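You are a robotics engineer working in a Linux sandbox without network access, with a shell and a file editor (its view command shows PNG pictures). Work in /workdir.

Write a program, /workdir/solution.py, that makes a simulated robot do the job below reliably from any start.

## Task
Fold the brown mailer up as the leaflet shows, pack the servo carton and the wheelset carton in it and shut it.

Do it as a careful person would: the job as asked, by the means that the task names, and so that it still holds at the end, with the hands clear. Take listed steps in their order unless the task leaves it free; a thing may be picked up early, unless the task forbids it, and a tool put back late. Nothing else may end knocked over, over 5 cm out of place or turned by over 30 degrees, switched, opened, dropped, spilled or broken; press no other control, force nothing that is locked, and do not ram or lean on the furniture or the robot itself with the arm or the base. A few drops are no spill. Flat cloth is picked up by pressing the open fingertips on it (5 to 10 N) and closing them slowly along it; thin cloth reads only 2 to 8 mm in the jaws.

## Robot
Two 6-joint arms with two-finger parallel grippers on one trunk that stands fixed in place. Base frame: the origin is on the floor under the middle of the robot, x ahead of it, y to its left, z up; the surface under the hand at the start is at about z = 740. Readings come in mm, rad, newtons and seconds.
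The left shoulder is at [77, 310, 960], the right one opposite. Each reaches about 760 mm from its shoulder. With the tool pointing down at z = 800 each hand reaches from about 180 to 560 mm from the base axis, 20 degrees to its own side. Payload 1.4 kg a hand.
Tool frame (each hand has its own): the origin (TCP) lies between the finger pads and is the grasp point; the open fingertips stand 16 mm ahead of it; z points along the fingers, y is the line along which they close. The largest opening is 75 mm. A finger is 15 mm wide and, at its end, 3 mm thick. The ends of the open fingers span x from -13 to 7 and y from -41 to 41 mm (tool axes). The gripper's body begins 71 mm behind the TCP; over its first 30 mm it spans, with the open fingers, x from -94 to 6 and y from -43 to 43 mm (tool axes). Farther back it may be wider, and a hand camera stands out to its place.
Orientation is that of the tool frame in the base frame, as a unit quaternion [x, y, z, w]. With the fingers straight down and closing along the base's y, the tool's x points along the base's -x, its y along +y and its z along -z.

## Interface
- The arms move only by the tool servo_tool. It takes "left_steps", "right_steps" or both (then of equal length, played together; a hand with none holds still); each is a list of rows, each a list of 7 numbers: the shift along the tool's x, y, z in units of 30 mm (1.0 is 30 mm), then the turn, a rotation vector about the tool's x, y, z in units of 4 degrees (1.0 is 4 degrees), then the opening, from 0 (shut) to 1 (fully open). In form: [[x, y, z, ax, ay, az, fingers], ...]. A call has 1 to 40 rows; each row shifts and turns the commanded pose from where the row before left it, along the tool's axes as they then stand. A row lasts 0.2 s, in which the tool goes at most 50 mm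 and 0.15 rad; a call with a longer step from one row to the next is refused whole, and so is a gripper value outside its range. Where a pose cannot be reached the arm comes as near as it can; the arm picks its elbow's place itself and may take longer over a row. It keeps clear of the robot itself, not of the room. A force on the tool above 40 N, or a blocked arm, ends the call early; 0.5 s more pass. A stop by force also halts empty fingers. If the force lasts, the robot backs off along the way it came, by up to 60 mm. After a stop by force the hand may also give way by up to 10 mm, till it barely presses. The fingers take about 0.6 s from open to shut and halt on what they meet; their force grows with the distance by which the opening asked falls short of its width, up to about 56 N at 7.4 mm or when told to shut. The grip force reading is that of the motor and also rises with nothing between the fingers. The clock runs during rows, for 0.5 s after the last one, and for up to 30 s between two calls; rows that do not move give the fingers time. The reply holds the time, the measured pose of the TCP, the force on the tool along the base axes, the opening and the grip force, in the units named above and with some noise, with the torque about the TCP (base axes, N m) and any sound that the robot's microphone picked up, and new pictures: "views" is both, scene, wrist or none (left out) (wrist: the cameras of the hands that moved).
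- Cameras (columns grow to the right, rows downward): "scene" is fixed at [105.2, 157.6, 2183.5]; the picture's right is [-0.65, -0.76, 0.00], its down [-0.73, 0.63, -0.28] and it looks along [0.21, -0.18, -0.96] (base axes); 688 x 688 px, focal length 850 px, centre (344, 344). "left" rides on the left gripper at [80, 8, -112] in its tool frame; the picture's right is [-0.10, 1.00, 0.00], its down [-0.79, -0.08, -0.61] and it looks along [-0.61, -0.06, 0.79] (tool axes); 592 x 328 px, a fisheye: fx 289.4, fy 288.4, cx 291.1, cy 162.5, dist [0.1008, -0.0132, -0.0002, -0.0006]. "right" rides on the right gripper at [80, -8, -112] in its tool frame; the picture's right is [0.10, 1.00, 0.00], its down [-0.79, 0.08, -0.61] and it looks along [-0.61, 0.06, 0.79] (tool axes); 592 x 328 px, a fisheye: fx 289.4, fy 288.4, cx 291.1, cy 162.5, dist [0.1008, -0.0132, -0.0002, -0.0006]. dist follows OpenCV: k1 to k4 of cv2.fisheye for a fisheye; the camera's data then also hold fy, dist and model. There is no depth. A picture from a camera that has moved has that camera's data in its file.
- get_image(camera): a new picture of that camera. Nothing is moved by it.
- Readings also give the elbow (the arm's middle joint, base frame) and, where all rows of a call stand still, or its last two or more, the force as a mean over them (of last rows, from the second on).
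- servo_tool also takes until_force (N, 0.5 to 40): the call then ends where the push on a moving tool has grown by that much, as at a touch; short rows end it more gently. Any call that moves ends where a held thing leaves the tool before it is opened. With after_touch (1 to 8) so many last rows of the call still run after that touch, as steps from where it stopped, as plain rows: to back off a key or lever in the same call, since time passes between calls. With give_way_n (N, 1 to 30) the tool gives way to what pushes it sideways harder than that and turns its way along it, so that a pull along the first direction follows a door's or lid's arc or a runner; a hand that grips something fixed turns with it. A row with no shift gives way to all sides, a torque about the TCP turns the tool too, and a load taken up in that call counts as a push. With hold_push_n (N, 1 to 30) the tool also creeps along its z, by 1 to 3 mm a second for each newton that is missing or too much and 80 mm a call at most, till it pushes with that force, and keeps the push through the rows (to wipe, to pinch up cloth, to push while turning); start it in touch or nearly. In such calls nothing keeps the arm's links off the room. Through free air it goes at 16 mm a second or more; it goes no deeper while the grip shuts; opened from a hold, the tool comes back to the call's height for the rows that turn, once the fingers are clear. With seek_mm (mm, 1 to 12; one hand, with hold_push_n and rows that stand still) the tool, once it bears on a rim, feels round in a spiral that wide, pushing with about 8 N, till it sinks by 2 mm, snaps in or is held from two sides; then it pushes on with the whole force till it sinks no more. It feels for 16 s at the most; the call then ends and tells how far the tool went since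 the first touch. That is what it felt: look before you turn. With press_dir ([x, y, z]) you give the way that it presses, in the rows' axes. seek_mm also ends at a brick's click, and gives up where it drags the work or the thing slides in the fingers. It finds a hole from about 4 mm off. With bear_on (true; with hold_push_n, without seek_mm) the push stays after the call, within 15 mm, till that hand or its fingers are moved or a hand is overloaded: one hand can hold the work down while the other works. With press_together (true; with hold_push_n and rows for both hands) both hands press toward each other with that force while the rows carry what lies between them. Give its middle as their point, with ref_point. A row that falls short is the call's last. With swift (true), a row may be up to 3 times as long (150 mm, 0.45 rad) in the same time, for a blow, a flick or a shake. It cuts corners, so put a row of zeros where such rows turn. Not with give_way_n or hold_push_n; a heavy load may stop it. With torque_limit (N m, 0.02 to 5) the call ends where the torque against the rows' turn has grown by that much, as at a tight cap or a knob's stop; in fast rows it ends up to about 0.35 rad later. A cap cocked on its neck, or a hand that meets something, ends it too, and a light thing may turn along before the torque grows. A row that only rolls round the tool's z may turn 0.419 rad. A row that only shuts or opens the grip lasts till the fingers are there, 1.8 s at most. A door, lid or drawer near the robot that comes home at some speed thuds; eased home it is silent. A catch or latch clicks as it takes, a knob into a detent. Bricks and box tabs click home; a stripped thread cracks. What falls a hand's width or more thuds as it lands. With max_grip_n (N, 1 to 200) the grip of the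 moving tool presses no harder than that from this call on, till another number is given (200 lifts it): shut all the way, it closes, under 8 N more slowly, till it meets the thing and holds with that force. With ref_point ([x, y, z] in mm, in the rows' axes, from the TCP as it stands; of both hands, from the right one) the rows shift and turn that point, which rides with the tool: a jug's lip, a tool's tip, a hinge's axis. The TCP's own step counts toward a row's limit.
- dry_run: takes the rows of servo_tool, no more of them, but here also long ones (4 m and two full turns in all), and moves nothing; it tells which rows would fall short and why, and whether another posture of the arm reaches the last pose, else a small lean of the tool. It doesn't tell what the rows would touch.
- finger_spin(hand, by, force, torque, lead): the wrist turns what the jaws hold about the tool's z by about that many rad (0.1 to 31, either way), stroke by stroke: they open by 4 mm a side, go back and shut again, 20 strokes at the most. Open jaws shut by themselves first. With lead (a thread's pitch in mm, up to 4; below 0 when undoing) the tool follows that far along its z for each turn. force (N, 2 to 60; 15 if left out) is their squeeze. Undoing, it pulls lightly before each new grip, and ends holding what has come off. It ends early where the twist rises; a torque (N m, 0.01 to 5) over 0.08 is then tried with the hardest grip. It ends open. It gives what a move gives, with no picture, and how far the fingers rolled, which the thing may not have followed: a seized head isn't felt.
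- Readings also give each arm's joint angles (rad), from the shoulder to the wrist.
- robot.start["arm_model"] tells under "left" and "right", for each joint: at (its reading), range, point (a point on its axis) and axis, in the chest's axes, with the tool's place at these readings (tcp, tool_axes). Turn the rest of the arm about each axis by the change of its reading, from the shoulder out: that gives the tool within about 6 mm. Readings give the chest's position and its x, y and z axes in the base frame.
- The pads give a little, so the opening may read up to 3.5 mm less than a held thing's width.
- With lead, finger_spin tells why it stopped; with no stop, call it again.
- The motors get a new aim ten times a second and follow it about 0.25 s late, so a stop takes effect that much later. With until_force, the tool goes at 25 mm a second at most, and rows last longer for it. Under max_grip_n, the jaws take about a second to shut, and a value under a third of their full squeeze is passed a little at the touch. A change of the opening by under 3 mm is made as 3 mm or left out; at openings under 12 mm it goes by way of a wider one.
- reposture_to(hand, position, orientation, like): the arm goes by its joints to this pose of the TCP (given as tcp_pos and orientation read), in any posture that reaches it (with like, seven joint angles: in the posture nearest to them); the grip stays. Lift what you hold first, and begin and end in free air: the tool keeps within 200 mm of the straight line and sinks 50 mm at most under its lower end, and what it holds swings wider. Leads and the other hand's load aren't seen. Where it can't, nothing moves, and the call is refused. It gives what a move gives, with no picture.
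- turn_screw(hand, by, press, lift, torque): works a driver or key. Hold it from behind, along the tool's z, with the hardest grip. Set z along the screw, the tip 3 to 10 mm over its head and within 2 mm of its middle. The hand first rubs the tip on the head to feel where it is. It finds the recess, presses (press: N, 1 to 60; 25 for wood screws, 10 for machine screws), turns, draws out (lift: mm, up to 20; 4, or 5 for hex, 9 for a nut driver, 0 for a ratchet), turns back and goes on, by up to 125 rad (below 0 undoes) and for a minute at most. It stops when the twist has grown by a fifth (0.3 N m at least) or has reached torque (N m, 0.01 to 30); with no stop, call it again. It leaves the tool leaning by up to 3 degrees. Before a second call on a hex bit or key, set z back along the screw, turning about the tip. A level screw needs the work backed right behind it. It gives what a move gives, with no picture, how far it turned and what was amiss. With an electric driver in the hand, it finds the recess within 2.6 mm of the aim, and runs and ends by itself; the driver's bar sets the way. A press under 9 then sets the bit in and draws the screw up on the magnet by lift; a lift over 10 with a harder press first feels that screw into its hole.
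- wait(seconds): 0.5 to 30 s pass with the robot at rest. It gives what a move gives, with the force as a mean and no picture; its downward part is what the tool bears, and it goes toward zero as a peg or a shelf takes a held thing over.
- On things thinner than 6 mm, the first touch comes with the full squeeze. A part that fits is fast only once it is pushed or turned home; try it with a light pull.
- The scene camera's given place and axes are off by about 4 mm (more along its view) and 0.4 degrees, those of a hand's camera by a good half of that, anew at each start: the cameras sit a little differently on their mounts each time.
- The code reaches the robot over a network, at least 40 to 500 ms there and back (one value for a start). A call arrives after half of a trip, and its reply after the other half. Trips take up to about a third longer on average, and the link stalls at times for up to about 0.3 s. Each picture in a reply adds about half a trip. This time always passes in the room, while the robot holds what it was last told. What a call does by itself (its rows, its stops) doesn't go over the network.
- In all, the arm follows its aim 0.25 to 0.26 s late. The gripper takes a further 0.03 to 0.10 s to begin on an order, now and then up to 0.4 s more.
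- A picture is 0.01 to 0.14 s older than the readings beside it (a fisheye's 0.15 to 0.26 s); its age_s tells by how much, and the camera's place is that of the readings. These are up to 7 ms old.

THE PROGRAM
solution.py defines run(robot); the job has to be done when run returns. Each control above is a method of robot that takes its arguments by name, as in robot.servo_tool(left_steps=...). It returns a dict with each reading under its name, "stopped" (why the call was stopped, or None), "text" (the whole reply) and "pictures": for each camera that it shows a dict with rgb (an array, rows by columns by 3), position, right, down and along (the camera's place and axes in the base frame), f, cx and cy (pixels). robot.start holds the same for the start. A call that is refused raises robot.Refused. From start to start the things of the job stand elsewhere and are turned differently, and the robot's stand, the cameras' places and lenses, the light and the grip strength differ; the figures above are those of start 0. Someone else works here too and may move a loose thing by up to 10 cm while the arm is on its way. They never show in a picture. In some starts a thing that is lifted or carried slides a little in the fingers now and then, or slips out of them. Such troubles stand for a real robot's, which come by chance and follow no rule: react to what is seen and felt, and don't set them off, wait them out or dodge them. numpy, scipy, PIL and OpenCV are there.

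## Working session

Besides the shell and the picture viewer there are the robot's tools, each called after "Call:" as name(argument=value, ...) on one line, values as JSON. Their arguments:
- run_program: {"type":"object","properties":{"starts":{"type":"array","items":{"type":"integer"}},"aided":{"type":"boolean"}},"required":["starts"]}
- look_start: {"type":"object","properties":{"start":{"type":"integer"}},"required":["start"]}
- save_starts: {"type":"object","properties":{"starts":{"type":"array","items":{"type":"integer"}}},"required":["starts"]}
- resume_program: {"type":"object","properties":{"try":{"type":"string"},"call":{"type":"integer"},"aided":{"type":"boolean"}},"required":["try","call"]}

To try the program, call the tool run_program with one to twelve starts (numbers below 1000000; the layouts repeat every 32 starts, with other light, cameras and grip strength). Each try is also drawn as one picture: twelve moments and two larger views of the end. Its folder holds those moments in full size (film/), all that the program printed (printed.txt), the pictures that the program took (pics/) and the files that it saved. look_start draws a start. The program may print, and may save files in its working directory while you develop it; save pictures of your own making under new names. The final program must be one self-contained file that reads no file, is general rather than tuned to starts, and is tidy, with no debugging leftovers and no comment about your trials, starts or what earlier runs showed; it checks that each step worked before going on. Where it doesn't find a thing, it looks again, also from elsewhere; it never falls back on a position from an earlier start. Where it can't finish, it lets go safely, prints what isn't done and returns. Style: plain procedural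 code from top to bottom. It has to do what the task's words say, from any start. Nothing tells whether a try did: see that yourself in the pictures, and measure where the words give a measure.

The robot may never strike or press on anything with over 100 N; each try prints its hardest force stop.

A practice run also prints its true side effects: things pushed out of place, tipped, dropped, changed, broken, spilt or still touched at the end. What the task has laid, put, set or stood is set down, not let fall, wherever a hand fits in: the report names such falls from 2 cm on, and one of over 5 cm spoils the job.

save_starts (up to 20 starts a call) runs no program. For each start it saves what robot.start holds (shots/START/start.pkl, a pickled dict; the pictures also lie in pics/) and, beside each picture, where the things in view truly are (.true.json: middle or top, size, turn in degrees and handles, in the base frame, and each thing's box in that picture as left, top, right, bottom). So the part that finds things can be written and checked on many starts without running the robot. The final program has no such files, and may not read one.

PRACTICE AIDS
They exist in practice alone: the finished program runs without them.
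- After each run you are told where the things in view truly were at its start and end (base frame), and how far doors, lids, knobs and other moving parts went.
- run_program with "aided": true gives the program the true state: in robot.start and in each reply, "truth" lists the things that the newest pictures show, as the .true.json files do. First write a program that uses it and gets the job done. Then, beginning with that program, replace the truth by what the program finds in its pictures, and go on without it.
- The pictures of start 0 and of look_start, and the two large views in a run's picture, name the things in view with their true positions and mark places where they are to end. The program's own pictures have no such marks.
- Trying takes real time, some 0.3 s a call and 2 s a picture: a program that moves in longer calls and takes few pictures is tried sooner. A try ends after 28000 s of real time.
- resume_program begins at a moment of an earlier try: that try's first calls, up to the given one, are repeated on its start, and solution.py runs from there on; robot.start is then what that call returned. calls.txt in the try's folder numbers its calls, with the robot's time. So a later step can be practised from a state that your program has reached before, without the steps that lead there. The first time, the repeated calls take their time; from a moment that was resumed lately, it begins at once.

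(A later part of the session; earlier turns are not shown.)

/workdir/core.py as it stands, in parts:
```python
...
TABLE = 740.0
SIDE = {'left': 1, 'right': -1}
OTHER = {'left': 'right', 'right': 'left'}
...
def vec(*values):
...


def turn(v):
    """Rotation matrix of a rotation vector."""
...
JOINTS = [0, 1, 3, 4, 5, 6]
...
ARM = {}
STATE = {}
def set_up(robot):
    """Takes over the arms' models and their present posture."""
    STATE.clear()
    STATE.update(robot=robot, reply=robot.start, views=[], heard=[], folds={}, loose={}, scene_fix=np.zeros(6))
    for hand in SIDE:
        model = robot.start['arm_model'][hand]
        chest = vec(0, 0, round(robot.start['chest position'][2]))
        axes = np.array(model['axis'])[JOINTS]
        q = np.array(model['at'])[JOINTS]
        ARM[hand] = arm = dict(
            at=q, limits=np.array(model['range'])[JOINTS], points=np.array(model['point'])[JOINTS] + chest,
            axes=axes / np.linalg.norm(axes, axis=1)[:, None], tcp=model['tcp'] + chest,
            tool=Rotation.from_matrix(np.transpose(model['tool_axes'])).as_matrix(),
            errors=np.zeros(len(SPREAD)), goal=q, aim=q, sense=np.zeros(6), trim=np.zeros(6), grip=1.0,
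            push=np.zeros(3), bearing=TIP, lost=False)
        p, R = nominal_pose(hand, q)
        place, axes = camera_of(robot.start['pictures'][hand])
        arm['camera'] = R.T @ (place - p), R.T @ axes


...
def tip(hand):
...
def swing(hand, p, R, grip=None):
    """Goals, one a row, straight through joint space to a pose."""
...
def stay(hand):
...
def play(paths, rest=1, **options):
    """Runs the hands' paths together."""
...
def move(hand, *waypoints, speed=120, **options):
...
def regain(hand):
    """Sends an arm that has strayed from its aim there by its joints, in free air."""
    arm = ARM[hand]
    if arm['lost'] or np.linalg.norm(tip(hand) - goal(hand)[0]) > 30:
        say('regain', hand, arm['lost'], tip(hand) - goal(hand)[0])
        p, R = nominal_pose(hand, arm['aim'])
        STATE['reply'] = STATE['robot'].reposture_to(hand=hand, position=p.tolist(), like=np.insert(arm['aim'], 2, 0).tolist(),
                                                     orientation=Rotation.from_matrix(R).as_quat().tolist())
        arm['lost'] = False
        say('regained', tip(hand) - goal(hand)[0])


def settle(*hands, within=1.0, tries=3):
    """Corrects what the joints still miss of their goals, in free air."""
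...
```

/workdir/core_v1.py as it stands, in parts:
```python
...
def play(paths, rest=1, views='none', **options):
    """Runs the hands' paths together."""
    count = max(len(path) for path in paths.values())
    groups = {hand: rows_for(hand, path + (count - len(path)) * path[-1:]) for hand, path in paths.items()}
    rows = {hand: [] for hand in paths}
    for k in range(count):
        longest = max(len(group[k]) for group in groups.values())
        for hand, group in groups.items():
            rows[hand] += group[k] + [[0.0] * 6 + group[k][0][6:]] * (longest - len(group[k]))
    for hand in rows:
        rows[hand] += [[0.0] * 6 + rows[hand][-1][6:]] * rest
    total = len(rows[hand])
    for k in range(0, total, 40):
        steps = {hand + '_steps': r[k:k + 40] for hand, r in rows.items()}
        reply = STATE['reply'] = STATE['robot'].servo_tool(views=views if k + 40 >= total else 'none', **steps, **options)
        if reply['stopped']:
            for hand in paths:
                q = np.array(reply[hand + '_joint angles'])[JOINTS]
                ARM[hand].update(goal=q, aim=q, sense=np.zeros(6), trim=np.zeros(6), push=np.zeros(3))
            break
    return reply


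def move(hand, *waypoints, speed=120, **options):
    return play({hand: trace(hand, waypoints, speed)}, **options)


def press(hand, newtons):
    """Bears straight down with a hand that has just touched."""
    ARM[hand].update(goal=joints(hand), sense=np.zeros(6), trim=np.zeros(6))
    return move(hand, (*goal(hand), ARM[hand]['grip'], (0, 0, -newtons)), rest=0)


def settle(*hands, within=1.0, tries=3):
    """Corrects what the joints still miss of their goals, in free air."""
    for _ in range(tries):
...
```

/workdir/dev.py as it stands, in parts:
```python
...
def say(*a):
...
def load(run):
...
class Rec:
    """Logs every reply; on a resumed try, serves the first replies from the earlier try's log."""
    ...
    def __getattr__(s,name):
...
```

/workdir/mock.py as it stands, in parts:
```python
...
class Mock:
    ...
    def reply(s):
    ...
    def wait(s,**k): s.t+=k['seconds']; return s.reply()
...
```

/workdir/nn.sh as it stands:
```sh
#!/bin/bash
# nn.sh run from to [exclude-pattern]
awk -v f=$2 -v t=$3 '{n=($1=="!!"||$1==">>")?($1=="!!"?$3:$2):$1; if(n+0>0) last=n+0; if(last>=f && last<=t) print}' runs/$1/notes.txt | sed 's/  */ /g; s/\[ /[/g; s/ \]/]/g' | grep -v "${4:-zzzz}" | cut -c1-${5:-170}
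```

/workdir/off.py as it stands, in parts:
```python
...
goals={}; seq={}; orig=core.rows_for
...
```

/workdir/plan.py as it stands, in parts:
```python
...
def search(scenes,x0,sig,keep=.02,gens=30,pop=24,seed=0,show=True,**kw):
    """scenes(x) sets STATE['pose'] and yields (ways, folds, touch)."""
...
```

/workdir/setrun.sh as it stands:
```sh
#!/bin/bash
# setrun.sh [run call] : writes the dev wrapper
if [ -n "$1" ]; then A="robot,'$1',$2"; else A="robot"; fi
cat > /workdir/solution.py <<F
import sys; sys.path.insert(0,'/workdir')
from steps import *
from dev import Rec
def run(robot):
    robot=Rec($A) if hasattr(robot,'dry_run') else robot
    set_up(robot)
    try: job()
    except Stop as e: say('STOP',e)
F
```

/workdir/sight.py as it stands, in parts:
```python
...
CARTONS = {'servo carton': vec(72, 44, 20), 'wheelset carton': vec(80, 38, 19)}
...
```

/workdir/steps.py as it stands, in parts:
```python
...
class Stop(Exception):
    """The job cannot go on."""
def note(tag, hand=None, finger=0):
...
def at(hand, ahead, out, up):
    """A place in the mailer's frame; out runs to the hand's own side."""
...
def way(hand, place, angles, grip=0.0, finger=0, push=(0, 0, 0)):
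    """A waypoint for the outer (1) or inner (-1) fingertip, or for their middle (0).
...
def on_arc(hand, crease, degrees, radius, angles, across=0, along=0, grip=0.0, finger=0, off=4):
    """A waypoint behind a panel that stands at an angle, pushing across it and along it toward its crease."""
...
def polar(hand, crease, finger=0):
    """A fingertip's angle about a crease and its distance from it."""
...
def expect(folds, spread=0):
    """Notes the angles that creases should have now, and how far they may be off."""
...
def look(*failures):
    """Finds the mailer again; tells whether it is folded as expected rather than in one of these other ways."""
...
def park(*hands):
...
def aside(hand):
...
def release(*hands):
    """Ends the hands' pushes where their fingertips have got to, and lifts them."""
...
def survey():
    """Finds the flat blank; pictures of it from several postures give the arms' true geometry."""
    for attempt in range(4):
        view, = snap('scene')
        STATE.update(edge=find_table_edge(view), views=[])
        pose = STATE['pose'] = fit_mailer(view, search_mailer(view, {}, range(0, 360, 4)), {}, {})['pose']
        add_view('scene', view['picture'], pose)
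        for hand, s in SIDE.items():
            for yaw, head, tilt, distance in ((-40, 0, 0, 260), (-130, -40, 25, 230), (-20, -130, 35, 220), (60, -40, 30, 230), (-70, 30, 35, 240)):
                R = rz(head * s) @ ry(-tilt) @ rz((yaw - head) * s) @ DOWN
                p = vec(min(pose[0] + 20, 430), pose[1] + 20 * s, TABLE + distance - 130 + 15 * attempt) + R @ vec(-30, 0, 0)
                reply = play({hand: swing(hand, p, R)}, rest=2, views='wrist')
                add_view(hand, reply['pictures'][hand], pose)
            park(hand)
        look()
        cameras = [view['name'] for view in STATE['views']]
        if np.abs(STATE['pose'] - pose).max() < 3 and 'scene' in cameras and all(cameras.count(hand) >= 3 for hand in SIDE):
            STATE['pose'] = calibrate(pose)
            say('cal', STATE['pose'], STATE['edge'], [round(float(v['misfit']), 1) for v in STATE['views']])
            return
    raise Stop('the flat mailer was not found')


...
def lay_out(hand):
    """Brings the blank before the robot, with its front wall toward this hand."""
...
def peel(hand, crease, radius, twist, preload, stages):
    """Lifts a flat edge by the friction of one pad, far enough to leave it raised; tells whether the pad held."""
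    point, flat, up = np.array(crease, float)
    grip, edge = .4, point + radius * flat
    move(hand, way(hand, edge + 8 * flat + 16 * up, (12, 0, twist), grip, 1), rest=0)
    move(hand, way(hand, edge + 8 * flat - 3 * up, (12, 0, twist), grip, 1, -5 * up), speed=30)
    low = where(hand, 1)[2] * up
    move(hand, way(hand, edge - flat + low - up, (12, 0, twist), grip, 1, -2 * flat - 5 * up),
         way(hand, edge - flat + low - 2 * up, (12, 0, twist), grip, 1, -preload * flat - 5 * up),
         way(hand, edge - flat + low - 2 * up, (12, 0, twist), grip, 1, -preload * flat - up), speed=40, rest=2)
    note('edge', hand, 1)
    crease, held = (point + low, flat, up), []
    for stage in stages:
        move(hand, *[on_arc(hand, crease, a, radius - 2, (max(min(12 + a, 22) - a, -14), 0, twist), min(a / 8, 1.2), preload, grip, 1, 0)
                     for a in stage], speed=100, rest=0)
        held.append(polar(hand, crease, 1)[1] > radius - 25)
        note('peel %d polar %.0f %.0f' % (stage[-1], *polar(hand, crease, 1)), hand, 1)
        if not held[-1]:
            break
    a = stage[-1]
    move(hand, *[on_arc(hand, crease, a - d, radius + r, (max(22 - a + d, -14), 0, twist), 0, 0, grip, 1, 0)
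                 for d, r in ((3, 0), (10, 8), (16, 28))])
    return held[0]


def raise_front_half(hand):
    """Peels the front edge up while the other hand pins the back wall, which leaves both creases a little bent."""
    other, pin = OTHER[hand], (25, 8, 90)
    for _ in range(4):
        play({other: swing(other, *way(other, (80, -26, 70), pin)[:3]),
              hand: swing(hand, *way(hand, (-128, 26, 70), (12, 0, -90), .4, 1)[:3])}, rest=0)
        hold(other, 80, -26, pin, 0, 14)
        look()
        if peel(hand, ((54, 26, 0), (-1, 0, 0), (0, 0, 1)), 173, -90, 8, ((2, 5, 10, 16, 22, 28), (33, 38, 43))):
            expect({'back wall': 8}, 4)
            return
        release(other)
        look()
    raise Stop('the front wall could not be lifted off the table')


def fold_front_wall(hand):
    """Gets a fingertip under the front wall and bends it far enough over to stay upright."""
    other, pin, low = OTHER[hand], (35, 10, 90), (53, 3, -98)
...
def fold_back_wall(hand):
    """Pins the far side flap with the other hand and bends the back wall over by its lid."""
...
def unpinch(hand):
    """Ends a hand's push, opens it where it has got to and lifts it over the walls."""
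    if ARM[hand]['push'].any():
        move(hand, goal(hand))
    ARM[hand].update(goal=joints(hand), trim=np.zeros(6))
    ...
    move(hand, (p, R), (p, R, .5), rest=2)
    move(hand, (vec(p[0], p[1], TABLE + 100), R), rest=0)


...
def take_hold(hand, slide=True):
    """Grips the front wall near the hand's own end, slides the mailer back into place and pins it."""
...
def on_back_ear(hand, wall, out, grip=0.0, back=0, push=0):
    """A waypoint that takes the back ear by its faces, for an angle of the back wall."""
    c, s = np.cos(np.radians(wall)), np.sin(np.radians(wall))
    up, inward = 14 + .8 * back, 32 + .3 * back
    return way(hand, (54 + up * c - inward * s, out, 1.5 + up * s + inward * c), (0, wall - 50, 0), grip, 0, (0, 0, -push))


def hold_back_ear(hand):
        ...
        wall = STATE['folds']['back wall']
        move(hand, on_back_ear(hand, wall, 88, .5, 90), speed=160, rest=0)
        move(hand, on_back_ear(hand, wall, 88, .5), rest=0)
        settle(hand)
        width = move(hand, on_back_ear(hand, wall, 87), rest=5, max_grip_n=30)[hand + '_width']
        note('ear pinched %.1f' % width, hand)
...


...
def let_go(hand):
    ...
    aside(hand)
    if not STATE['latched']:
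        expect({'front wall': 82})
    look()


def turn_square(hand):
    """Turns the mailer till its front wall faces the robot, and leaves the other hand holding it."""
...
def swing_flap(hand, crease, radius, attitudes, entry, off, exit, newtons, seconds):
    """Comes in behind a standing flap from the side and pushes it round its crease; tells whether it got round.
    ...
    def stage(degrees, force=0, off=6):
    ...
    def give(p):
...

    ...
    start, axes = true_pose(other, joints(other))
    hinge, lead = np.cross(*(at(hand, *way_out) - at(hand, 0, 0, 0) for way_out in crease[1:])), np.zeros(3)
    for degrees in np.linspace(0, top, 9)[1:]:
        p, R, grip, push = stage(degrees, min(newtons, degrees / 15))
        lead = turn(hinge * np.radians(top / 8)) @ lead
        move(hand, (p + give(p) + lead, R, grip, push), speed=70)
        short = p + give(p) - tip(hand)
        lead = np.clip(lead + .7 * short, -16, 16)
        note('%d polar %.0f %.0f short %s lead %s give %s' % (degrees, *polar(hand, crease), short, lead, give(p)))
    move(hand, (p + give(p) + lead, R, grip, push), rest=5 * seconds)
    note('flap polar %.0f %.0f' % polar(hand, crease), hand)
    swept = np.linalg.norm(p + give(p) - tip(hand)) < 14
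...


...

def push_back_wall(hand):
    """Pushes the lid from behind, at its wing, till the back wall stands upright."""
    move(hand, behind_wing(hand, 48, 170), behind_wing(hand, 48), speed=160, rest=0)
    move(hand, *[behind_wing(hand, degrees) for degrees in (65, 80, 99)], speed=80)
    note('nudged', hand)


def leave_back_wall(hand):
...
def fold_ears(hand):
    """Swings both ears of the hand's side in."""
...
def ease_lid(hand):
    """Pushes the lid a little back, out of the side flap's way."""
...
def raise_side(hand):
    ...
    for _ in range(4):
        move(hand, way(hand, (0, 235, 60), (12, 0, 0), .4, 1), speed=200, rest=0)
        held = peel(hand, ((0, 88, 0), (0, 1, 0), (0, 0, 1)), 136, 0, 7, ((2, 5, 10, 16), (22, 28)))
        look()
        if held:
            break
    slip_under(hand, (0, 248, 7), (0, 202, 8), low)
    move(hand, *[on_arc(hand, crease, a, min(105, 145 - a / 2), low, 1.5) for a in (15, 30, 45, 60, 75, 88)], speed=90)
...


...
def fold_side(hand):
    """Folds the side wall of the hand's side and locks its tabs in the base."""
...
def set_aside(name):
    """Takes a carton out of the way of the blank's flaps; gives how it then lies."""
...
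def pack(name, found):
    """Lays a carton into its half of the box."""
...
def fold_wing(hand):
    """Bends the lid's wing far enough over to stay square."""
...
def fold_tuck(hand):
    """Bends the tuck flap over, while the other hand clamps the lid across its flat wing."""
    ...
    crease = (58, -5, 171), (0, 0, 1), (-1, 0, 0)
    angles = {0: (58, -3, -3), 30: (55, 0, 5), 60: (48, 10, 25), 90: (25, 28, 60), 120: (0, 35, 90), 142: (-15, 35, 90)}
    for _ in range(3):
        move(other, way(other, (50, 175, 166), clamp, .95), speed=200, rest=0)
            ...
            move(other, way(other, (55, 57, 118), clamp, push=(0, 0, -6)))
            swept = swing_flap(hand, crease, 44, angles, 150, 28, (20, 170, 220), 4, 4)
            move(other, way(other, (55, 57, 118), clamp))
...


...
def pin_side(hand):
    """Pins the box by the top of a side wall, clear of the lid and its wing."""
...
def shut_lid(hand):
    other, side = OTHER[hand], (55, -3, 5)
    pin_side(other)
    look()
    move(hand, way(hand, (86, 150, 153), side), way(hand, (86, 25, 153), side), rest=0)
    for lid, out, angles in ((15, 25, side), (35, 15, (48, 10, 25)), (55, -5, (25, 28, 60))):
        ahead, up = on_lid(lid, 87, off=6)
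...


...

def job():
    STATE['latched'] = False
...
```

```bash
cd /workdir && cp steps.py steps049.py && cp core.py core049.py && ./nn.sh 049_start15 60 175 "polar [0-9]* [0-9]* short\|hold\|peel" 170 | head -50; grep -n "wait" runs/049_start15/calls.txt | head
```

```text
60 look [404.2 26.5 -68.9] err [-2.8 -0.5 0.1] wrong 17 [] | 
67 look [398.1 35. -75.2] err [-1.9 0. -0.2] wrong 69 [] | 
73 look [398.1 34.7 -75.2] err [-1.9 -0.3 -0.2] wrong 163 [] | 
76 159 edge l [-115.8 24.7 -1.7] f [7.7 0.5 -0.8]
81 168 before l [-139.1 25.4 6.3] f [-0.3 0.2 0.2]
82 169 under l [-108.3 25.5 7.4] f [0.4 0.6 0.3]
88 179 push polar 141 46 l [-18.6 26.7 30.1] f [2.8 -0.2 -7.]
91 look [401.2 32. -76.6] err [-2.8 0. 0.4] wrong 14 [960, 235] bw=8 fw=82 | BW=8.1 FW=81.1
99 look [401.2 32. -76.6] err [-2.8 0. 0.4] wrong 18 [] bw=8 fw=82 | BW=8.1 FW=81.1
103 208 before r [301.1 -35.5 13.9] f [0.1 0.5 0.7]
104 210 under r [251.6 -31.1 10.6] f [-0.9 0.2 -0.5]
105 216 push polar 146 155 r [-73.9 -29.3 88.8] f [-0.9 -0.5 -2.]
111 look [400.7 32.3 -76.6] err [-2.3 -0.7 0.4] wrong 12 [665, 155] bw=78 fw=81 | BW=79.7 FW=81.1 lid=4.8
117 245 pinched 2.7 l [-61.6 -0.2 46.5] f [0.7 -0.1 -1.]
124 look [412.2 50.6 -21.3] err [-2.8 -1.4 0.7] wrong 0 [] bw=74 | FW=81.2
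131 271 pinched 2.7 r [-59.1 25.6 44.3] f [0.2 -0.5 -0.5]
137 look [417. 4. 0.] err [-2. 0. 0.] wrong 0 [] bw=74 | BW=73.8 FW=89.8 lid=3.7
151 300 flap polar 145 36 l [-33.4 55.7 23.2] f [-0.3 -1.1 0.2]
165 322 flap polar 146 33 l [41.6 57.6 22.8] f [0.9 -0.8 -0.4]
168 329 nudged l [43.8 116.7 120.2] f [-0.6 0.9 1.2]
172 look [416.8 2.6 0.5] err [-2.2 -0.4 0.5] wrong 0 [553] bw=79 | BW=79.8 FW=90.5 LBE=87.3 LFE=92.2 lid=3.8
89:89 187.6 s wait
106:106 224.6 s wait
```

```bash
cd /workdir && cat > solution.py <<'F'
import sys; sys.path.insert(0,'/workdir')
import steps
from steps import *
from dev import Rec
def run(robot):
    robot=Rec(robot,'049_start15',88)
    set_up(robot)
    def long(seconds):
        for _ in range(3): r=Rec.__getattr__(robot,'wait')(seconds=30)
        return r
    robot.wait=long
    def end(h): 
        robot.r.wait(seconds=30); look(); raise Stop('end')
    steps.turn_square=end
    try: job()
    except Stop as e: say('STOP',e)
F
```

```text
(no output)
```

Call:
resume_program(try="049_start15", call=88, aided=true)

```text
start 15: the program ran to its end; ended at 436 s after 28 calls; force stops 0; side effects: none; picture: runs/050_start15/film.png
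truly, at the start (base frame, mm): brown mailer middle [466.0, -48.0, 741.0], turned -102.0 degrees; servo carton middle [497.0, 254.0, 750.0], turned 159.0 degrees; brown mailer inside top [470.0, -49.0, 743.0], turned -102.0 degrees; wheelset carton middle [537.0, -374.0, 749.0], turned 172.0 degrees; brown mailer left front ear middle [407.0, 76.0, 741.0], turned to -0.0 degrees (shut 90.0, open 0.0); brown mailer front wall middle [382.0, -30.0, 741.0], turned to 0.0 degrees (shut 90.0, open 0.0); brown mailer left outer wall middle [492.0, 70.0, 741.0], turned to -0.0 degrees (shut 90.0, open 0.0); brown mailer left wall top middle [500.0, 105.0, 741.0], turned to 0.0 degrees (shut 90.0, open 0.0); brown mailer left inner wall middle [508.0, 139.0, 741.0], turned to 0.0 degrees (shut 90.0, open 0.0); brown mailer right front ear middle [360.0, -136.0, 741.0], turned to -0.0 degrees (shut 90.0, open 0.0); brown mailer left back ear middle [573.0, 40.0, 741.0], turned to 0.0 degrees (shut 90.0, open 0.0); brown mailer back wall middle [551.0, -67.0, 741.0], turned to -0.0 degrees (shut 90.0, open 0.0); brown mailer right outer wall middle [440.0, -167.0, 741.0], turned to -0.0 degrees (shut 90.0, open 0.0); brown mailer right inner wall middle [425.0, -236.0, 741.0], turned to 0.0 degrees (shut 90.0, open 0.0); brown mailer right wall top middle [433.0, -202.0, 741.0], turned to 0.0 degrees (shut 90.0, open 0.0); brown mailer right back ear middle [526.0, -173.0, 741.0], turned to 0.0 degrees (shut 90.0, open 0.0)
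truly, at the end (base frame, mm): brown mailer middle [403.0, 33.0, 742.0], turned -167.0 degrees; servo carton middle [401.0, 397.0, 750.0], turned 180.0 degrees; brown mailer inside top [404.0, 29.0, 743.0], turned -167.0 degrees; wheelset carton middle [398.0, -397.0, 749.0], turned 179.0 degrees; brown mailer left front ear middle [496.0, 114.0, 772.0], turned to -0.9 degrees (shut 90.0, open 0.0); brown mailer left wall top middle [556.0, 68.0, 742.0], turned to -0.1 degrees (shut 90.0, open 0.0); brown mailer left outer wall middle [521.0, 60.0, 742.0], turned to 0.0 degrees (shut 90.0, open 0.0); brown mailer left inner wall middle [591.0, 76.0, 742.0], turned to 0.1 degrees (shut 90.0, open 0.0); brown mailer left lid wing middle [516.0, -8.0, 858.0], turned to 0.0 degrees (shut 90.0, open 0.0); brown mailer front wall middle [390.0, 89.0, 773.0], turned to 82.9 degrees (shut 90.0, open 0.0); brown mailer left back ear middle [523.0, 0.0, 772.0], turned to -0.8 degrees (shut 90.0, open 0.0); brown mailer lid middle [418.0, -31.0, 858.0], turned to 5.3 degrees (shut 90.0, open 0.0); brown mailer back wall middle [417.0, -24.0, 774.0], turned to 82.0 degrees (shut 90.0, open 0.0); brown mailer tuck flap middle [419.0, -34.0, 939.0], turned to 1.3 degrees (shut 90.0, open 0.0); brown mailer right front ear middle [284.0, 65.0, 772.0], turned to -0.9 degrees (shut 90.0, open 0.0); brown mailer right lid wing middle [320.0, -54.0, 858.0], turned to 0.0 degrees (shut 90.0, open 0.0)
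truly, parts that move: brown mailer left front ear turns from 90 (shut) to 0 (open) degrees: -0 at the start, -9.1 to -0 on the way, -0.9 at the end; brown mailer front wall turns from 90 (shut) to 0 (open) degrees: 0 at the start, -0.1 to 139.4 on the way, 82.9 at the end; brown mailer left outer wall turns from 90 (shut) to 0 (open) degrees: -0 at the start, -0 to 2.3 on the way, 0 at the end; brown mailer left wall top turns from 90 (shut) to 0 (open) degrees: 0 at the start, -0.1 to 0 on the way, -0.1 at the end; brown mailer left inner wall turns from 90 (shut) to 0 (open) degrees: 0 at the start, 0 to 0.1 on the way, 0.1 at the end; brown mailer right front ear turns from 90 (shut) to 0 (open) degrees: -0 at the start, -9.1 to -0 on the way, -0.9 at the end; brown mailer left back ear turns from 90 (shut) to 0 (open) degrees: 0 at the start, -7.1 to 0.1 on the way, -0.8 at the end; brown mailer back wall turns from 90 (shut) to 0 (open) degrees: -0 at the start, -0 to 139.6 on the way, 82 at the end
```

```bash
cd /workdir && python3 - <<'F'
import re
def sub(fn,a,b,n=1):
    s=open(fn).read(); assert s.count(a)>=1,(fn,a); assert n==0 or s.count(a)==n,(fn,a,s.count(a)); open(fn,'w').write(s.replace(a,b))
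sub('core.py','''        stop = re.search(r'row (\\d+) \\((left|right) hand', reply['stopped'] or '')
        if stop:
            hand, done = stop[2], goals[min(k + int(stop[1]), len(goals) - 1)]
            q = np.array(reply[hand + '_joint angles'])[JOINTS]
            ARM[hand].update(goal=q, aim=q, trim=np.zeros(6), push=np.zeros(3), lost=False)
            if 'left the tool' in reply['stopped'] and len(paths) == 1:
                return play({hand: paths[hand][done:]}, rest, **options)
            break
    return reply
''','''        if reply['stopped']:
            take_over(paths)
            row = re.search(r'row (\\d+).*left the tool', reply['stopped'])
            if row:
                done = goals[min(k + int(row[1]), len(goals) - 1)]
                return play({hand: path[done:] or path[-1:] for hand, path in paths.items()}, rest, **options)
            break
    return reply


def take_over(moving):
    """After a stop both arms aim where they stand; a hand that was pinning something takes its push up again."""
    for hand, arm in ARM.items():
        arm.update(aim=np.array(STATE['reply'][hand + '_joint angles'])[JOINTS], lost=False)
        if hand in moving:
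            arm.update(goal=arm['aim'], trim=np.zeros(6), push=np.zeros(3))
    for hand, arm in ARM.items():
        if arm['push'].any():
            play({hand: stay(hand)})
''')
sub('core.py','''        STATE['reply'] = STATE['robot'].reposture_to(hand=hand, position=p.tolist(), like=np.insert(arm['aim'], 2, 0).tolist(),
                                                     orientation=Rotation.from_matrix(R).as_quat().tolist())
        arm['lost'] = False
''','''        try:
            STATE['reply'] = STATE['robot'].reposture_to(hand=hand, position=p.tolist(), like=np.insert(arm['aim'], 2, 0).tolist(),
                                                         orientation=Rotation.from_matrix(R).as_quat().tolist())
            arm['lost'] = False
        except STATE['robot'].Refused:
            settle(hand)
''')
# peel
sub('steps.py','''-preload * flat - up), speed=40, rest=2)''','''-preload * flat - 2.5 * up), speed=40, rest=2)''')
sub('steps.py','''        move(hand, *[on_arc(hand, crease, a, radius - 2, (max(min(12 + a, 22) - a, -14), 0, twist), min(a / 8, 1.2), preload, grip, 1, 0)
                     for a in stage], speed=100, rest=0)
        held.append(polar(hand, crease, 1)[1] > radius - 25)''','''        move(hand, *[on_arc(hand, crease, a, radius - 2 - .3 * max(a - 10, 0), (max(min(12 + a, 22) - a, -14), 0, twist),
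                            min(a / 8, 1.2), preload, grip, 1, 0) for a in stage], speed=100, rest=0)
        held.append(polar(hand, crease, 1)[1] > radius - 26 - .3 * (stage[-1] - 16))''')
sub('steps.py','''        move(hand, way(hand, (0, 235, 60), (12, 0, 0), .4, 1), speed=200, rest=0)
        held = peel(hand, ((0, 88, 0), (0, 1, 0), (0, 0, 1)), 136, 0, 7, ((2, 5, 10, 16), (22, 28)))
        look()
        if held:
            break
''','''        move(hand, way(hand, (0, 235, 60), (12, 0, 0), .4, 1), speed=200, rest=0)
        look()
        if peel(hand, ((0, 88, 0), (0, 1, 0), (0, 0, 1)), 136, 0, 7, ((2, 5, 10, 16), (22, 28))):
            break
    look()
''')
# ear hold
sub('steps.py','''    up, inward = 14 + .8 * back, 32 + .3 * back
    return way(hand, (54 + up * c - inward * s, out, 1.5 + up * s + inward * c), (0, wall - 50, 0), grip, 0, (0, 0, -push))''',
'''    up, inward = 38 + .8 * back, 25 + .3 * back
    return way(hand, (54 + up * c - inward * s, out, 1.5 + up * s + inward * c), (0, wall - 42, 0), grip, 0, (0, 0, -push))''')
sub('steps.py','on_back_ear(hand, wall, 88, .5, 90)','on_back_ear(hand, wall, 87, .5, 60)')
sub('steps.py','on_back_ear(hand, wall, 88, .5), rest','on_back_ear(hand, wall, 87, .5), rest')
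sub('steps.py','on_back_ear(hand, wall, 87), rest=5','on_back_ear(hand, wall, 86), rest=5')
# swing_flap
sub('steps.py','''    hinge, lead = np.cross(*(at(hand, *way_out) - at(hand, 0, 0, 0) for way_out in crease[1:])), np.zeros(3)
    for degrees in np.linspace(0, top, 9)[1:]:
        p, R, grip, push = stage(degrees, min(newtons, degrees / 15))
        lead = turn(hinge * np.radians(top / 8)) @ lead
        move(hand, (p + give(p) + lead, R, grip, push), speed=70)
        short = p + give(p) - tip(hand)
        lead = np.clip(lead + .7 * short, -16, 16)
        note('%d polar %.0f %.0f short %s lead %s give %s' % (degrees, *polar(hand, crease), short, lead, give(p)))
    move(hand, (p + give(p) + lead, R, grip, push), rest=5 * seconds)
''','''    flat, up = (at(hand, *direction) - at(hand, 0, 0, 0) for direction in crease[1:])
    hinge, lead, most = np.cross(flat, up), np.zeros(3), vec(6, 16, 8)
    for degrees in np.linspace(0, top, 9)[1:]:
        p, R, grip, push = stage(degrees, min(newtons, degrees / 6))
        flap = turn(hinge * np.radians(degrees)) @ np.transpose([flat, up, hinge])
        move(hand, (p + give(p) + flap @ lead, R, grip, push), speed=70)
        lead = np.clip(lead + .7 * (p + give(p) - tip(hand)) @ flap, -most, most)
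        note('%d polar %.0f %.0f short %s lead %s give %s' % (degrees, *polar(hand, crease), (p + give(p) - tip(hand)) @ flap, lead, give(p) @ flap))
    move(hand, (p + give(p) + flap @ lead, R, grip, push), rest=5 * seconds)
''')
# ears
sub('steps.py','''        push_back_wall(hand)
        leave_back_wall(hand)
        aside(hand)
        expect({back: 85})''','''        if not STATE['latched']:
            push_back_wall(hand)
            leave_back_wall(hand)
        aside(hand)
        expect({back: 85})''')
sub('steps.py','''    for attempt in range(4):
        STATE['heard'] = []
        (take_hold if STATE['latched'] else hold_back_ear)(other)
        if attempt and STATE['folds'][walls[0]] < 25:''','''    for attempt in range(5):
        STATE['heard'] = []
        (take_hold if STATE['latched'] else hold_back_ear)(other)
        if (attempt or STATE['latched']) and STATE['folds'].get(walls[0], 0) < 25:''')
# wing, tuck
sub('steps.py','''    for _ in range(3):
        swept = swing_flap(hand, ((57, 77, 118), (0, 1, 0), (-1, 0, 0)), 37, {0: (55, -3, 0), 155: (60, -2, -38)}, 60, 24, (20, 180, 125), 2.5, 4)
''','''    for _ in range(4):
        if STATE['folds']['lid'] > 5:
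            ease_lid(hand)
            aside(hand)
        swept = swing_flap(hand, ((54, 77, 105), (0, 1, 0), (-1, 0, 0)), 37, {0: (55, -3, 0), 160: (60, -2, -38)}, 60, 24, (20, 180, 125), 2.5, 6)
''')
sub('steps.py','''    angles = {0: (58, -3, -3), 30: (55, 0, 5), 60: (48, 10, 25), 90: (25, 28, 60), 120: (0, 35, 90), 142: (-15, 35, 90)}
    for _ in range(3):''','''    angles = {0: (55, 5, 0), 18: (54, 5, 3), 53: (50, 8, 20), 88: (27, 27, 58), 124: (-3, 35, 90), 145: (-17, 35, 90)}
    for _ in range(4):''')
sub('steps.py','swing_flap(hand, crease, 44, angles, 150, 28, (20, 170, 220), 4, 4)','swing_flap(hand, crease, 42, angles, 150, 28, (20, 170, 220), 4, 6)')
sub('steps.py','''    move(hand, (vec(p[0], p[1], TABLE + 100), R), rest=0)''','''    move(hand, (vec(p[0], p[1], max(p[2], TABLE + 100)), R), rest=0)''')
F
./setrun.sh; python3 off.py 395,34,-73 | cut -c1-220
```

```text
57 HIT fold_back_wall:265>slip_under:185 r.fin:TF0@4/5
84 HIT fold_ears:460>swing_flap:429 l.fin:LFE1@0/1
90 HIT fold_ears:460>swing_flap:429 l.fin:LFE0@0/1
91 HIT fold_ears:460>swing_flap:432 l.fin:LFE0@0/1
97 HIT fold_ears:467>swing_flap:429 l.fin:LBE1@0/1
102 HIT fold_ears:467>swing_flap:429 l.fin:LBE0@0/2
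103 HIT fold_ears:467>swing_flap:432 l.fin:LBE0@0/1
104 HIT fold_ears:467>swing_flap:435 l.fin:LBE1@0/8
122 HIT fold_ears:460>swing_flap:429 r.fin:RFE1@0/1
128 HIT fold_ears:460>swing_flap:429 r.fin:RFE0@0/1
129 HIT fold_ears:460>swing_flap:432 r.fin:RFE0@0/1
135 HIT fold_ears:467>swing_flap:429 r.fin:RBE2@0/1
136 HIT fold_ears:467>swing_flap:429 r.fin:RBE1@0/1
140 HIT fold_ears:467>swing_flap:429 r.fin:RBE0@0/2
141 HIT fold_ears:467>swing_flap:432 r.fin:RBE0@0/1
142 HIT fold_ears:467>swing_flap:435 r.fin:RBE1@0/9
160 HIT fold_side:591>ease_lid:482 r.fin:TF0@4/5
167 HIT fold_side:592>raise_side:515>peel:202 r.body:RLW5@1/2
168 HIT fold_side:592>raise_side:515>peel:209 r.body:RLW6@0/6
178 HIT fold_side:595>roll_side:528 r.fin:RFE1@4/5
179 HIT fold_side:595>roll_side:528 r.fin:RFE2@0/3 r.fin:RBE2@2/3
180 HIT fold_side:595>roll_side:530>close_side:536>squeeze:500 r.fin:RFE0@0/2 r.fin:RBE0@0/2
181 HIT fold_side:598>lock_side:573>press_home:549 r.body:RWT1@2/3 r.body:RFE3@2/3 r.body:ROW3@2/3 r.body:RIW3@2/3
182 HIT fold_side:598>lock_side:573>press_home:551 r.fin:RFE0@0/1 r.fin:RBE0@0/1 r.fin:ROW2@0/1 r.fin:RWT0@0/1 r.body:RFE7@0/1 r.body:RWT4@0/1 r.body:RIW3@0/1
183 HIT fold_side:598>lock_side:573>press_home:554 r.fin:RFE0@0/5 r.fin:RBE0@0/5 r.fin:ROW2@0/5 r.fin:RWT0@0/5 r.body:RFE4@4/5 r.body:RWT1@4/5 r.body:RIW2@2/5 r.body:ROW3@4/5
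184 HIT fold_side:598>lock_side:573>press_home:554 r.fin:RFE0@0/4 r.fin:RBE0@0/4 r.fin:ROW2@0/4 r.fin:RWT0@0/4 r.body:RFE4@0/4 r.body:ROW3@0/4 r.body:RWT1@0/4 r.body:RIW2@0/4
185 HIT fold_side:598>lock_side:573>press_home:554 r.fin:RFE0@0/4 r.fin:RBE0@0/4 r.fin:ROW2@0/4 r.fin:RWT0@0/4 r.body:RFE4@0/4 r.body:ROW3@0/4 r.body:RWT1@0/4 r.body:RIW2@0/4
186 HIT fold_side:598>lock_side:573>press_home:558 r.fin:RFE0@0/4 r.fin:RBE0@0/4 r.fin:ROW1@0/4 r.fin:RWT0@0/4 r.body:RFE5@0/4 r.body:ROW4@0/4 r.body:RWT2@0/4 r.body:RIW2@0/4
187 HIT fold_side:598>lock_side:573>press_home:560>close_side:536>squeeze:500 r.fin:RFE0@0/3 r.fin:RBE0@0/3 r.fin:ROW1@0/3 r.fin:RWT0@0/3 r.body:RWT5@0/3 r.body:RIW5@0/3
188 HIT fold_side:599>unpinch:311 r.fin:RFE0@0/2 r.fin:RBE0@0/2 r.fin:RWT0@0/2 r.fin:RIW1@0/2
211 HIT fold_side:590>fold_ears:460>swing_flap:429 l.fin:LFE0@0/1 l.body:LLW0@0/1
212 HIT fold_side:590>fold_ears:460>swing_flap:429 l.fin:LFE0@0/1 l.body:LLW3@0/1
213 HIT fold_side:590>fold_ears:460>swing_flap:432 l.fin:LFE0@0/1 l.body:LLW3@0/1
214 HIT fold_side:590>fold_ears:460>swing_flap:435 l.fin:LFE0@0/6 l.body:LLW3@0/6
222 HIT fold_side:590>fold_ears:467>swing_flap:429 l.fin:LBE2@1/2
223 HIT fold_side:590>fold_ears:467>swing_flap:429 l.fin:LBE0@0/2
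224 HIT fold_side:590>fold_ears:467>swing_flap:429 l.fin:LBE0@0/2 l.body:LLW5@1/2
225 HIT fold_side:590>fold_ears:467>swing_flap:432 l.fin:LBE0@0/1 l.body:LLW5@0/1
226 HIT fold_side:590>fold_ears:467>swing_flap:435 l.fin:LBE0@0/9
229 HIT fold_side:591>ease_lid:482 l.fin:TF0@3/5 l.fin:lid2@4/5
236 HIT fold_side:592>raise_side:515>peel:202 l.body:LLW1@1/2
237 HIT fold_side:592>raise_side:515>peel:209 l.body:LLW4@0/6
247 HIT fold_side:595>roll_side:528 l.fin:LFE2@0/3 l.fin:LBE2@2/3
248 HIT fold_side:595>roll_side:530>close_side:536>squeeze:500 l.fin:LFE0@0/2 l.fin:LBE0@0/2
249 HIT fold_side:598>lock_side:578>press_home:549 l.body:LWT1@2/3 l.body:LOW3@2/3 l.body:LIW3@2/3 l.body:LFE5@2/3
250 HIT fold_side:598>lock_side:578>press_home:551 l.fin:LFE0@0/1 l.fin:LBE0@0/1 l.fin:LOW2@0/1 l.fin:LWT0@0/1 l.body:LOW4@0/1 l.body:LWT4@0/1
251 HIT fold_side:598>lock_side:578>press_home:554 l.fin:LFE0@0/5 l.fin:LBE0@0/5 l.fin:LOW2@0/5 l.fin:LWT0@0/5 l.body:LOW3@1/5 l.body:LWT1@4/5 l.body:LFE4@4/5 l.body:LIW4@4/5 l.body:FW5@4/5
252 HIT fold_side:598>lock_side:578>press_home:554 l.fin:LFE0@0/4 l.fin:LBE0@0/4 l.fin:LOW2@0/4 l.fin:LWT0@0/4 l.body:FW5@0/4 l.body:LFE4@0/4 l.body:LOW3@0/4 l.body:LWT1@0/4 l.body:LIW4@0/4
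253 HIT fold_side:598>lock_side:578>press_home:554 l.fin:LFE0@0/4 l.fin:LBE0@0/4 l.fin:LOW2@0/4 l.fin:LWT0@0/4 l.body:FW5@0/4 l.body:LFE4@0/4 l.body:LOW3@0/4 l.body:LWT1@0/4 l.body:LIW4@0/4
254 HIT fold_side:598>lock_side:578>press_home:558 l.fin:LFE0@0/4 l.fin:LBE0@0/4 l.fin:LOW1@0/4 l.fin:LWT0@0/4 l.body:FW6@0/4 l.body:LFE5@0/4 l.body:LOW3@0/4 l.body:LWT2@0/4 l.body:LIW5@0/4
255 HIT fold_side:598>lock_side:578>press_home:560>close_side:536>squeeze:500 l.fin:LFE0@0/3 l.fin:LBE0@0/3 l.fin:LOW1@0/3 l.fin:LWT0@0/3 l.body:LOW5@0/3 l.body:LWT5@0/3
256 HIT fold_side:599>unpinch:311 l.fin:LFE0@0/2 l.fin:LBE0@0/2 l.fin:LWT0@0/2 l.fin:LIW1@0/2
295 HIT fold_wing:719>swing_flap:429 l.fin:LLW2@1/3
296 HIT fold_wing:719>swing_flap:429 l.fin:LLW2@0/1
297 HIT fold_wing:719>swing_flap:429 l.fin:LLW0@0/1
298 HIT fold_wing:719>swing_flap:429 l.fin:LLW0@0/1
299 HIT fold_wing:719>swing_flap:429 l.fin:LLW0@0/1
300 HIT fold_wing:719>swing_flap:429 l.fin:LLW1@0/1
301 HIT fold_wing:719>swing_flap:429 l.fin:LLW0@0/1
302 HIT fold_wing:719>swing_flap:429 l.fin:LLW0@0/1
303 HIT fold_wing:719>swing_flap:432 l.fin:LLW0@0/1
304 HIT fold_wing:719>swing_flap:435 l.fin:LLW0@0/8
311 HIT fold_tuck:734 r.body:RLW7@7/8
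312 HIT fold_tuck:736 r.fin:lid1@0/1 r.fin:RLW0@0/1
313 HIT fold_tuck:740 r.fin:lid1@0/2 r.fin:RLW0@0/2
316 HIT fold_tuck:741>swing_flap:429 l.fin:TF0@0/3
317 HIT fold_tuck:741>swing_flap:429 l.fin:TF0@0/2
318 HIT fold_tuck:741>swing_flap:429 l.fin:TF0@0/2
319 HIT fold_tuck:741>swing_flap:429 l.fin:TF0@0/4
320 HIT fold_tuck:741>swing_flap:429 l.fin:TF0@0/4 l.body:TF1@3/4
321 HIT fold_tuck:741>swing_flap:429 l.body:TF0@0/4
322 HIT fold_tuck:741>swing_flap:429 l.body:TF0@0/4
323 HIT fold_tuck:741>swing_flap:429 l.body:TF4@0/3
325 HIT fold_tuck:741>swing_flap:435 l.body:TF0@2/19 l.fin:TF0@9/19
326 HIT fold_tuck:742 r.fin:lid1@0/2 r.fin:RLW0@0/2
327 HIT fold_tuck:743 r.body:RLW6@0/1
338 690 pinched 3.0 l [-52.9  50.9  46.3] f [ 0.  -1.5 -3.1] MISS 1.9
342 HIT fold_wing:719>swing_flap:429 r.fin:RLW2@1/3
343 HIT fold_wing:719>swing_flap:429 r.fin:RLW2@0/1
344 HIT fold_wing:719>swing_flap:429 r.fin:RLW0@0/1
345 HIT fold_wing:719>swing_flap:429 r.fin:RLW0@0/1
346 HIT fold_wing:719>swing_flap:429 r.fin:RLW0@0/1
347 HIT fold_wing:719>swing_flap:429 r.fin:RLW1@0/1
348 HIT fold_wing:719>swing_flap:429 r.fin:RLW0@0/1
349 HIT fold_wing:719>swing_flap:429 r.fin:RLW0@0/1
350 HIT fold_wing:719>swing_flap:432 r.fin:RLW0@0/1
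351 HIT fold_wing:719>swing_flap:435 r.fin:RLW0@0/8
364 740 pinned l [ 0.4 83.3 69.4] f [ -0.1  -2.9 -16.8] MISS 5.4
366 HIT shut_lid:786 r.fin:lid0@1/4 r.fin:TF0@1/4
366 745 lid 15 [417.   0.   0.] pin [ 0.4 83.3 69.4] r [ 37.7  26.  151.8] f [-1.6 -0.3 -0.2] MISS 1.8
367 HIT shut_lid:786 r.fin:lid0@0/3 r.fin:TF0@0/3
368 HIT shut_lid:786 r.fin:lid0@0/7 r.fin:TF0@0/7 r.body:lid4@2/7 r.body:TF0@4/7
369 HIT shut_lid:788 r.fin:TF0@0/8 r.body:TF2@0/8
370 HIT shut_lid:789 r.fin:TF0@5/7
371 HIT shut_lid:792 r.fin:TF0@0/2
372 HIT shut_lid:792 r.fin:TF0@0/6
373 HIT shut_lid:792 r.fin:TF0@0/2
375 HIT shut_lid:795 r.body:TF1@4/5 r.fin:TF0@3/5
376 HIT shut_lid:795 r.fin:TF0@0/3 r.body:TF0@0/3
377 HIT shut_lid:795 r.fin:TF0@0/4 r.body:TF0@0/4
378 HIT shut_lid:797 r.fin:TF0@1/4 r.body:TF0@0/4
379 HIT shut_lid:799 r.fin:TF0@0/18 r.body:TF0@0/18
382 HIT park:81 r.fin:TF0@0/17

t 784.0
```

```bash
cd /workdir && python3 - <<'F'
import re
def sub(fn,a,b,n=1):
    s=open(fn).read(); assert s.count(a)>=1,(fn,a); assert n==0 or s.count(a)==n,(fn,a,s.count(a)); open(fn,'w').write(s.replace(a,b))
s=open('steps.py').read()
i=s.index('def job():')
s=s[:i]+'''def fold_walls():
    """Makes an open box of the flat blank."""
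    look()
    first = 'left' if STATE['pose'][2] < 0 else 'right'
    second = OTHER[first]
    lay_out(first)
    fold_front_wall(first)
    fold_back_wall(second)
    turn_square(first)
    play({first: swing(first, *way(first, (-70, 200, 110), (48, 11, -16))[:3])}, rest=0)
    fold_ears(first)
    let_go(second)
    take_hold(first)
    fold_ears(second)
    STATE['robot'].watch = True  # dev
    let_go(first)
    fold_side(second)
    fold_side(first)
    park(*SIDE)


def fold_lid_flaps():
    expect({'left lid wing': 3, 'right lid wing': 3, 'lid': 0}, 6)
    look()
    for hand in SIDE:
        play({hand: swing(hand, *way(hand, (-70, 200, 130), (30, 15, 20))[:3]) for hand in SIDE}, rest=0)
        take_hold(OTHER[hand])
        fold_wing(hand)
        let_go(OTHER[hand])
        if hand == 'left':
            fold_tuck(hand)
    park(*SIDE)


def withdraw():
    """Lets go of whatever the hands hold and takes them clear."""
    for hand in SIDE:
        if tip(hand)[2] < TABLE + 170:
            unpinch(hand)
            aside(hand)
    park(*SIDE)


def run(robot):
    set_up(robot)
    undone = ['the mailer is not folded up', *(f'the {name} is not packed' for name in CARTONS), 'the lid is not shut']
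    try:
        park(*SIDE)
        survey()
        lying = {name: set_aside(name) for name in CARTONS}
        fold_walls()
        undone.pop(0)
        for name in CARTONS:
            pack(name, lying[name])
            undone.pop(0)
        fold_lid_flaps()
        shut_lid('right')
        print('Done: the mailer is folded, packed and shut.')
    except (Stop, robot.Refused) as reason:
        say('STOP', reason)
        print(f'Stopped, because {reason}. Not done: {"; ".join(undone)}.')
        withdraw()
'''
open('steps.py','w').write(s)
sub('steps.py','''    other, side = OTHER[hand], (55, -3, 5)
    pin_side(other)
''','''    other, side = OTHER[hand], (55, -3, 5)
    look()
    play({other: swing(other, *way(other, (-20, 200, 130), (42, 8, 0))[:3]), hand: swing(hand, *way(hand, (60, 220, 170), side)[:3])}, rest=0)
    pin_side(other)
''')
sub('steps.py','''    release(other)
    aside(other)

''','''    release(other)
    aside(other)
    park(*SIDE)
    expect({'lid': 90, 'tuck flap': 90, 'left lid wing': 90, 'right lid wing': 90})
    look({'lid': 60}, {'lid': 35}, {'tuck flap': 70})

''')
sub('core.py',"heard=[], folds={},","heard=[], latched=False, folds={},")
F
cat > setrun.sh <<'F'
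#!/bin/bash
# setrun.sh [run call] : writes the dev wrapper
if [ -n "$1" ]; then A="robot,'$1',$2"; else A="robot"; fi
cat > /workdir/solution.py <<G
import sys; sys.path.insert(0,'/workdir')
import steps
from dev import Rec
def run(robot):
    steps.run(Rec($A) if hasattr(robot,'dry_run') else robot)
G
F
./setrun.sh; python3 off.py 395,34,-73 | grep "MISS\|BODY\|GAP\|STOP\|^t\|Done" | cut -c1-150
python3 - <<'F'
import json,glob
for k in range(32):
    f=glob.glob(f'/workdir/shots/{k}/**/*scene*.true.json',recursive=True)
    T=json.load(open(f[0])); T=T if isinstance(T,list) else T.get('things',T)
    d={t['name']:t for t in T}
    m=d['brown mailer']; print(k,[round(x) for x in m['centre'][:2]],round((m['yaw']+270)%360-180),*[[round(x) for x in d[n]['centre'][:2]] for n in ('servo carton','wheelset carton') if n in d],end=' | ' if k%2==0 else '\n')
F
```

```text
Done: the mailer is folded, packed and shut.
338 690 pinched 3.0 l [-52.9  50.9  46.3] f [ 0.  -1.5 -3.1] MISS 1.9
364 740 pinned l [ 0.4 83.3 69.4] f [ -0.1  -2.9 -16.8] MISS 5.4
366 745 lid 15 [417.   0.   0.] pin [ 0.4 83.3 69.4] r [ 37.7  26.  151.8] f [-1.6 -0.3 -0.2] MISS 1.8
t 784.0
0 [372, -31] -31 [417, 243] [402, -308] | 1 [382, -14] -27 [351, 222] [403, -405]
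2 [355, 48] -36 [379, 344] [441, -266] | 3 [495, 23] -41 [496, 303] [497, -322]
4 [435, 85] -34 [439, 381] [496, -269] | 5 [356, 49] 39 [370, 325] [469, -277]
6 [398, -159] 4 [473, 222] [434, -493] | 7 [481, -68] -46 [471, 208] [485, -438]
8 [328, 41] -19 [371, 369] [352, -263] | 9 [364, -66] -43 [371, 270] [403, -418]
10 [396, -86] 26 [446, 223] [441, -359] | 11 [433, -39] 76 [476, 360] [469, -250]
12 [447, -134] 19 [408, 255] [438, -392] | 13 [443, -55] -151 [435, 250] [513, -416]
14 [409, -73] 23 [427, 277] [406, -415] | 15 [466, -48] -12 [497, 254] [537, -374]
16 [442, 102] 24 [467, 382] [400, -220] | 17 [456, -42] 17 [500, 311] [540, -382]
18 [473, -92] 74 [474, 339] [429, -286] | 19 [381, -13] 48 [386, 301] [376, -370]
20 [487, -42] -31 [502, 379] [507, -329] | 21 [475, -112] 109 [486, 265] [519, -386]
22 [431, -123] -23 [489, 290] [483, -357] | 23 [453, -95] 34 [505, 189] [444, -339]
24 [423, -75] 38 [387, 283] [434, -384] | 25 [462, -204] -31 [500, 124] [443, -469]
26 [351, -41] 21 [402, 352] [425, -347] | 27 [379, 42] -37 [406, 344] [407, -269]
28 [416, 42] -27 [476, 350] [466, -245] | 29 [346, 86] 31 [350, 422] [372, -293]
30 [427, -74] -24 [473, 327] [499, -349] | 31 [401, 11] 30 [390, 382] [397, -264]
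```

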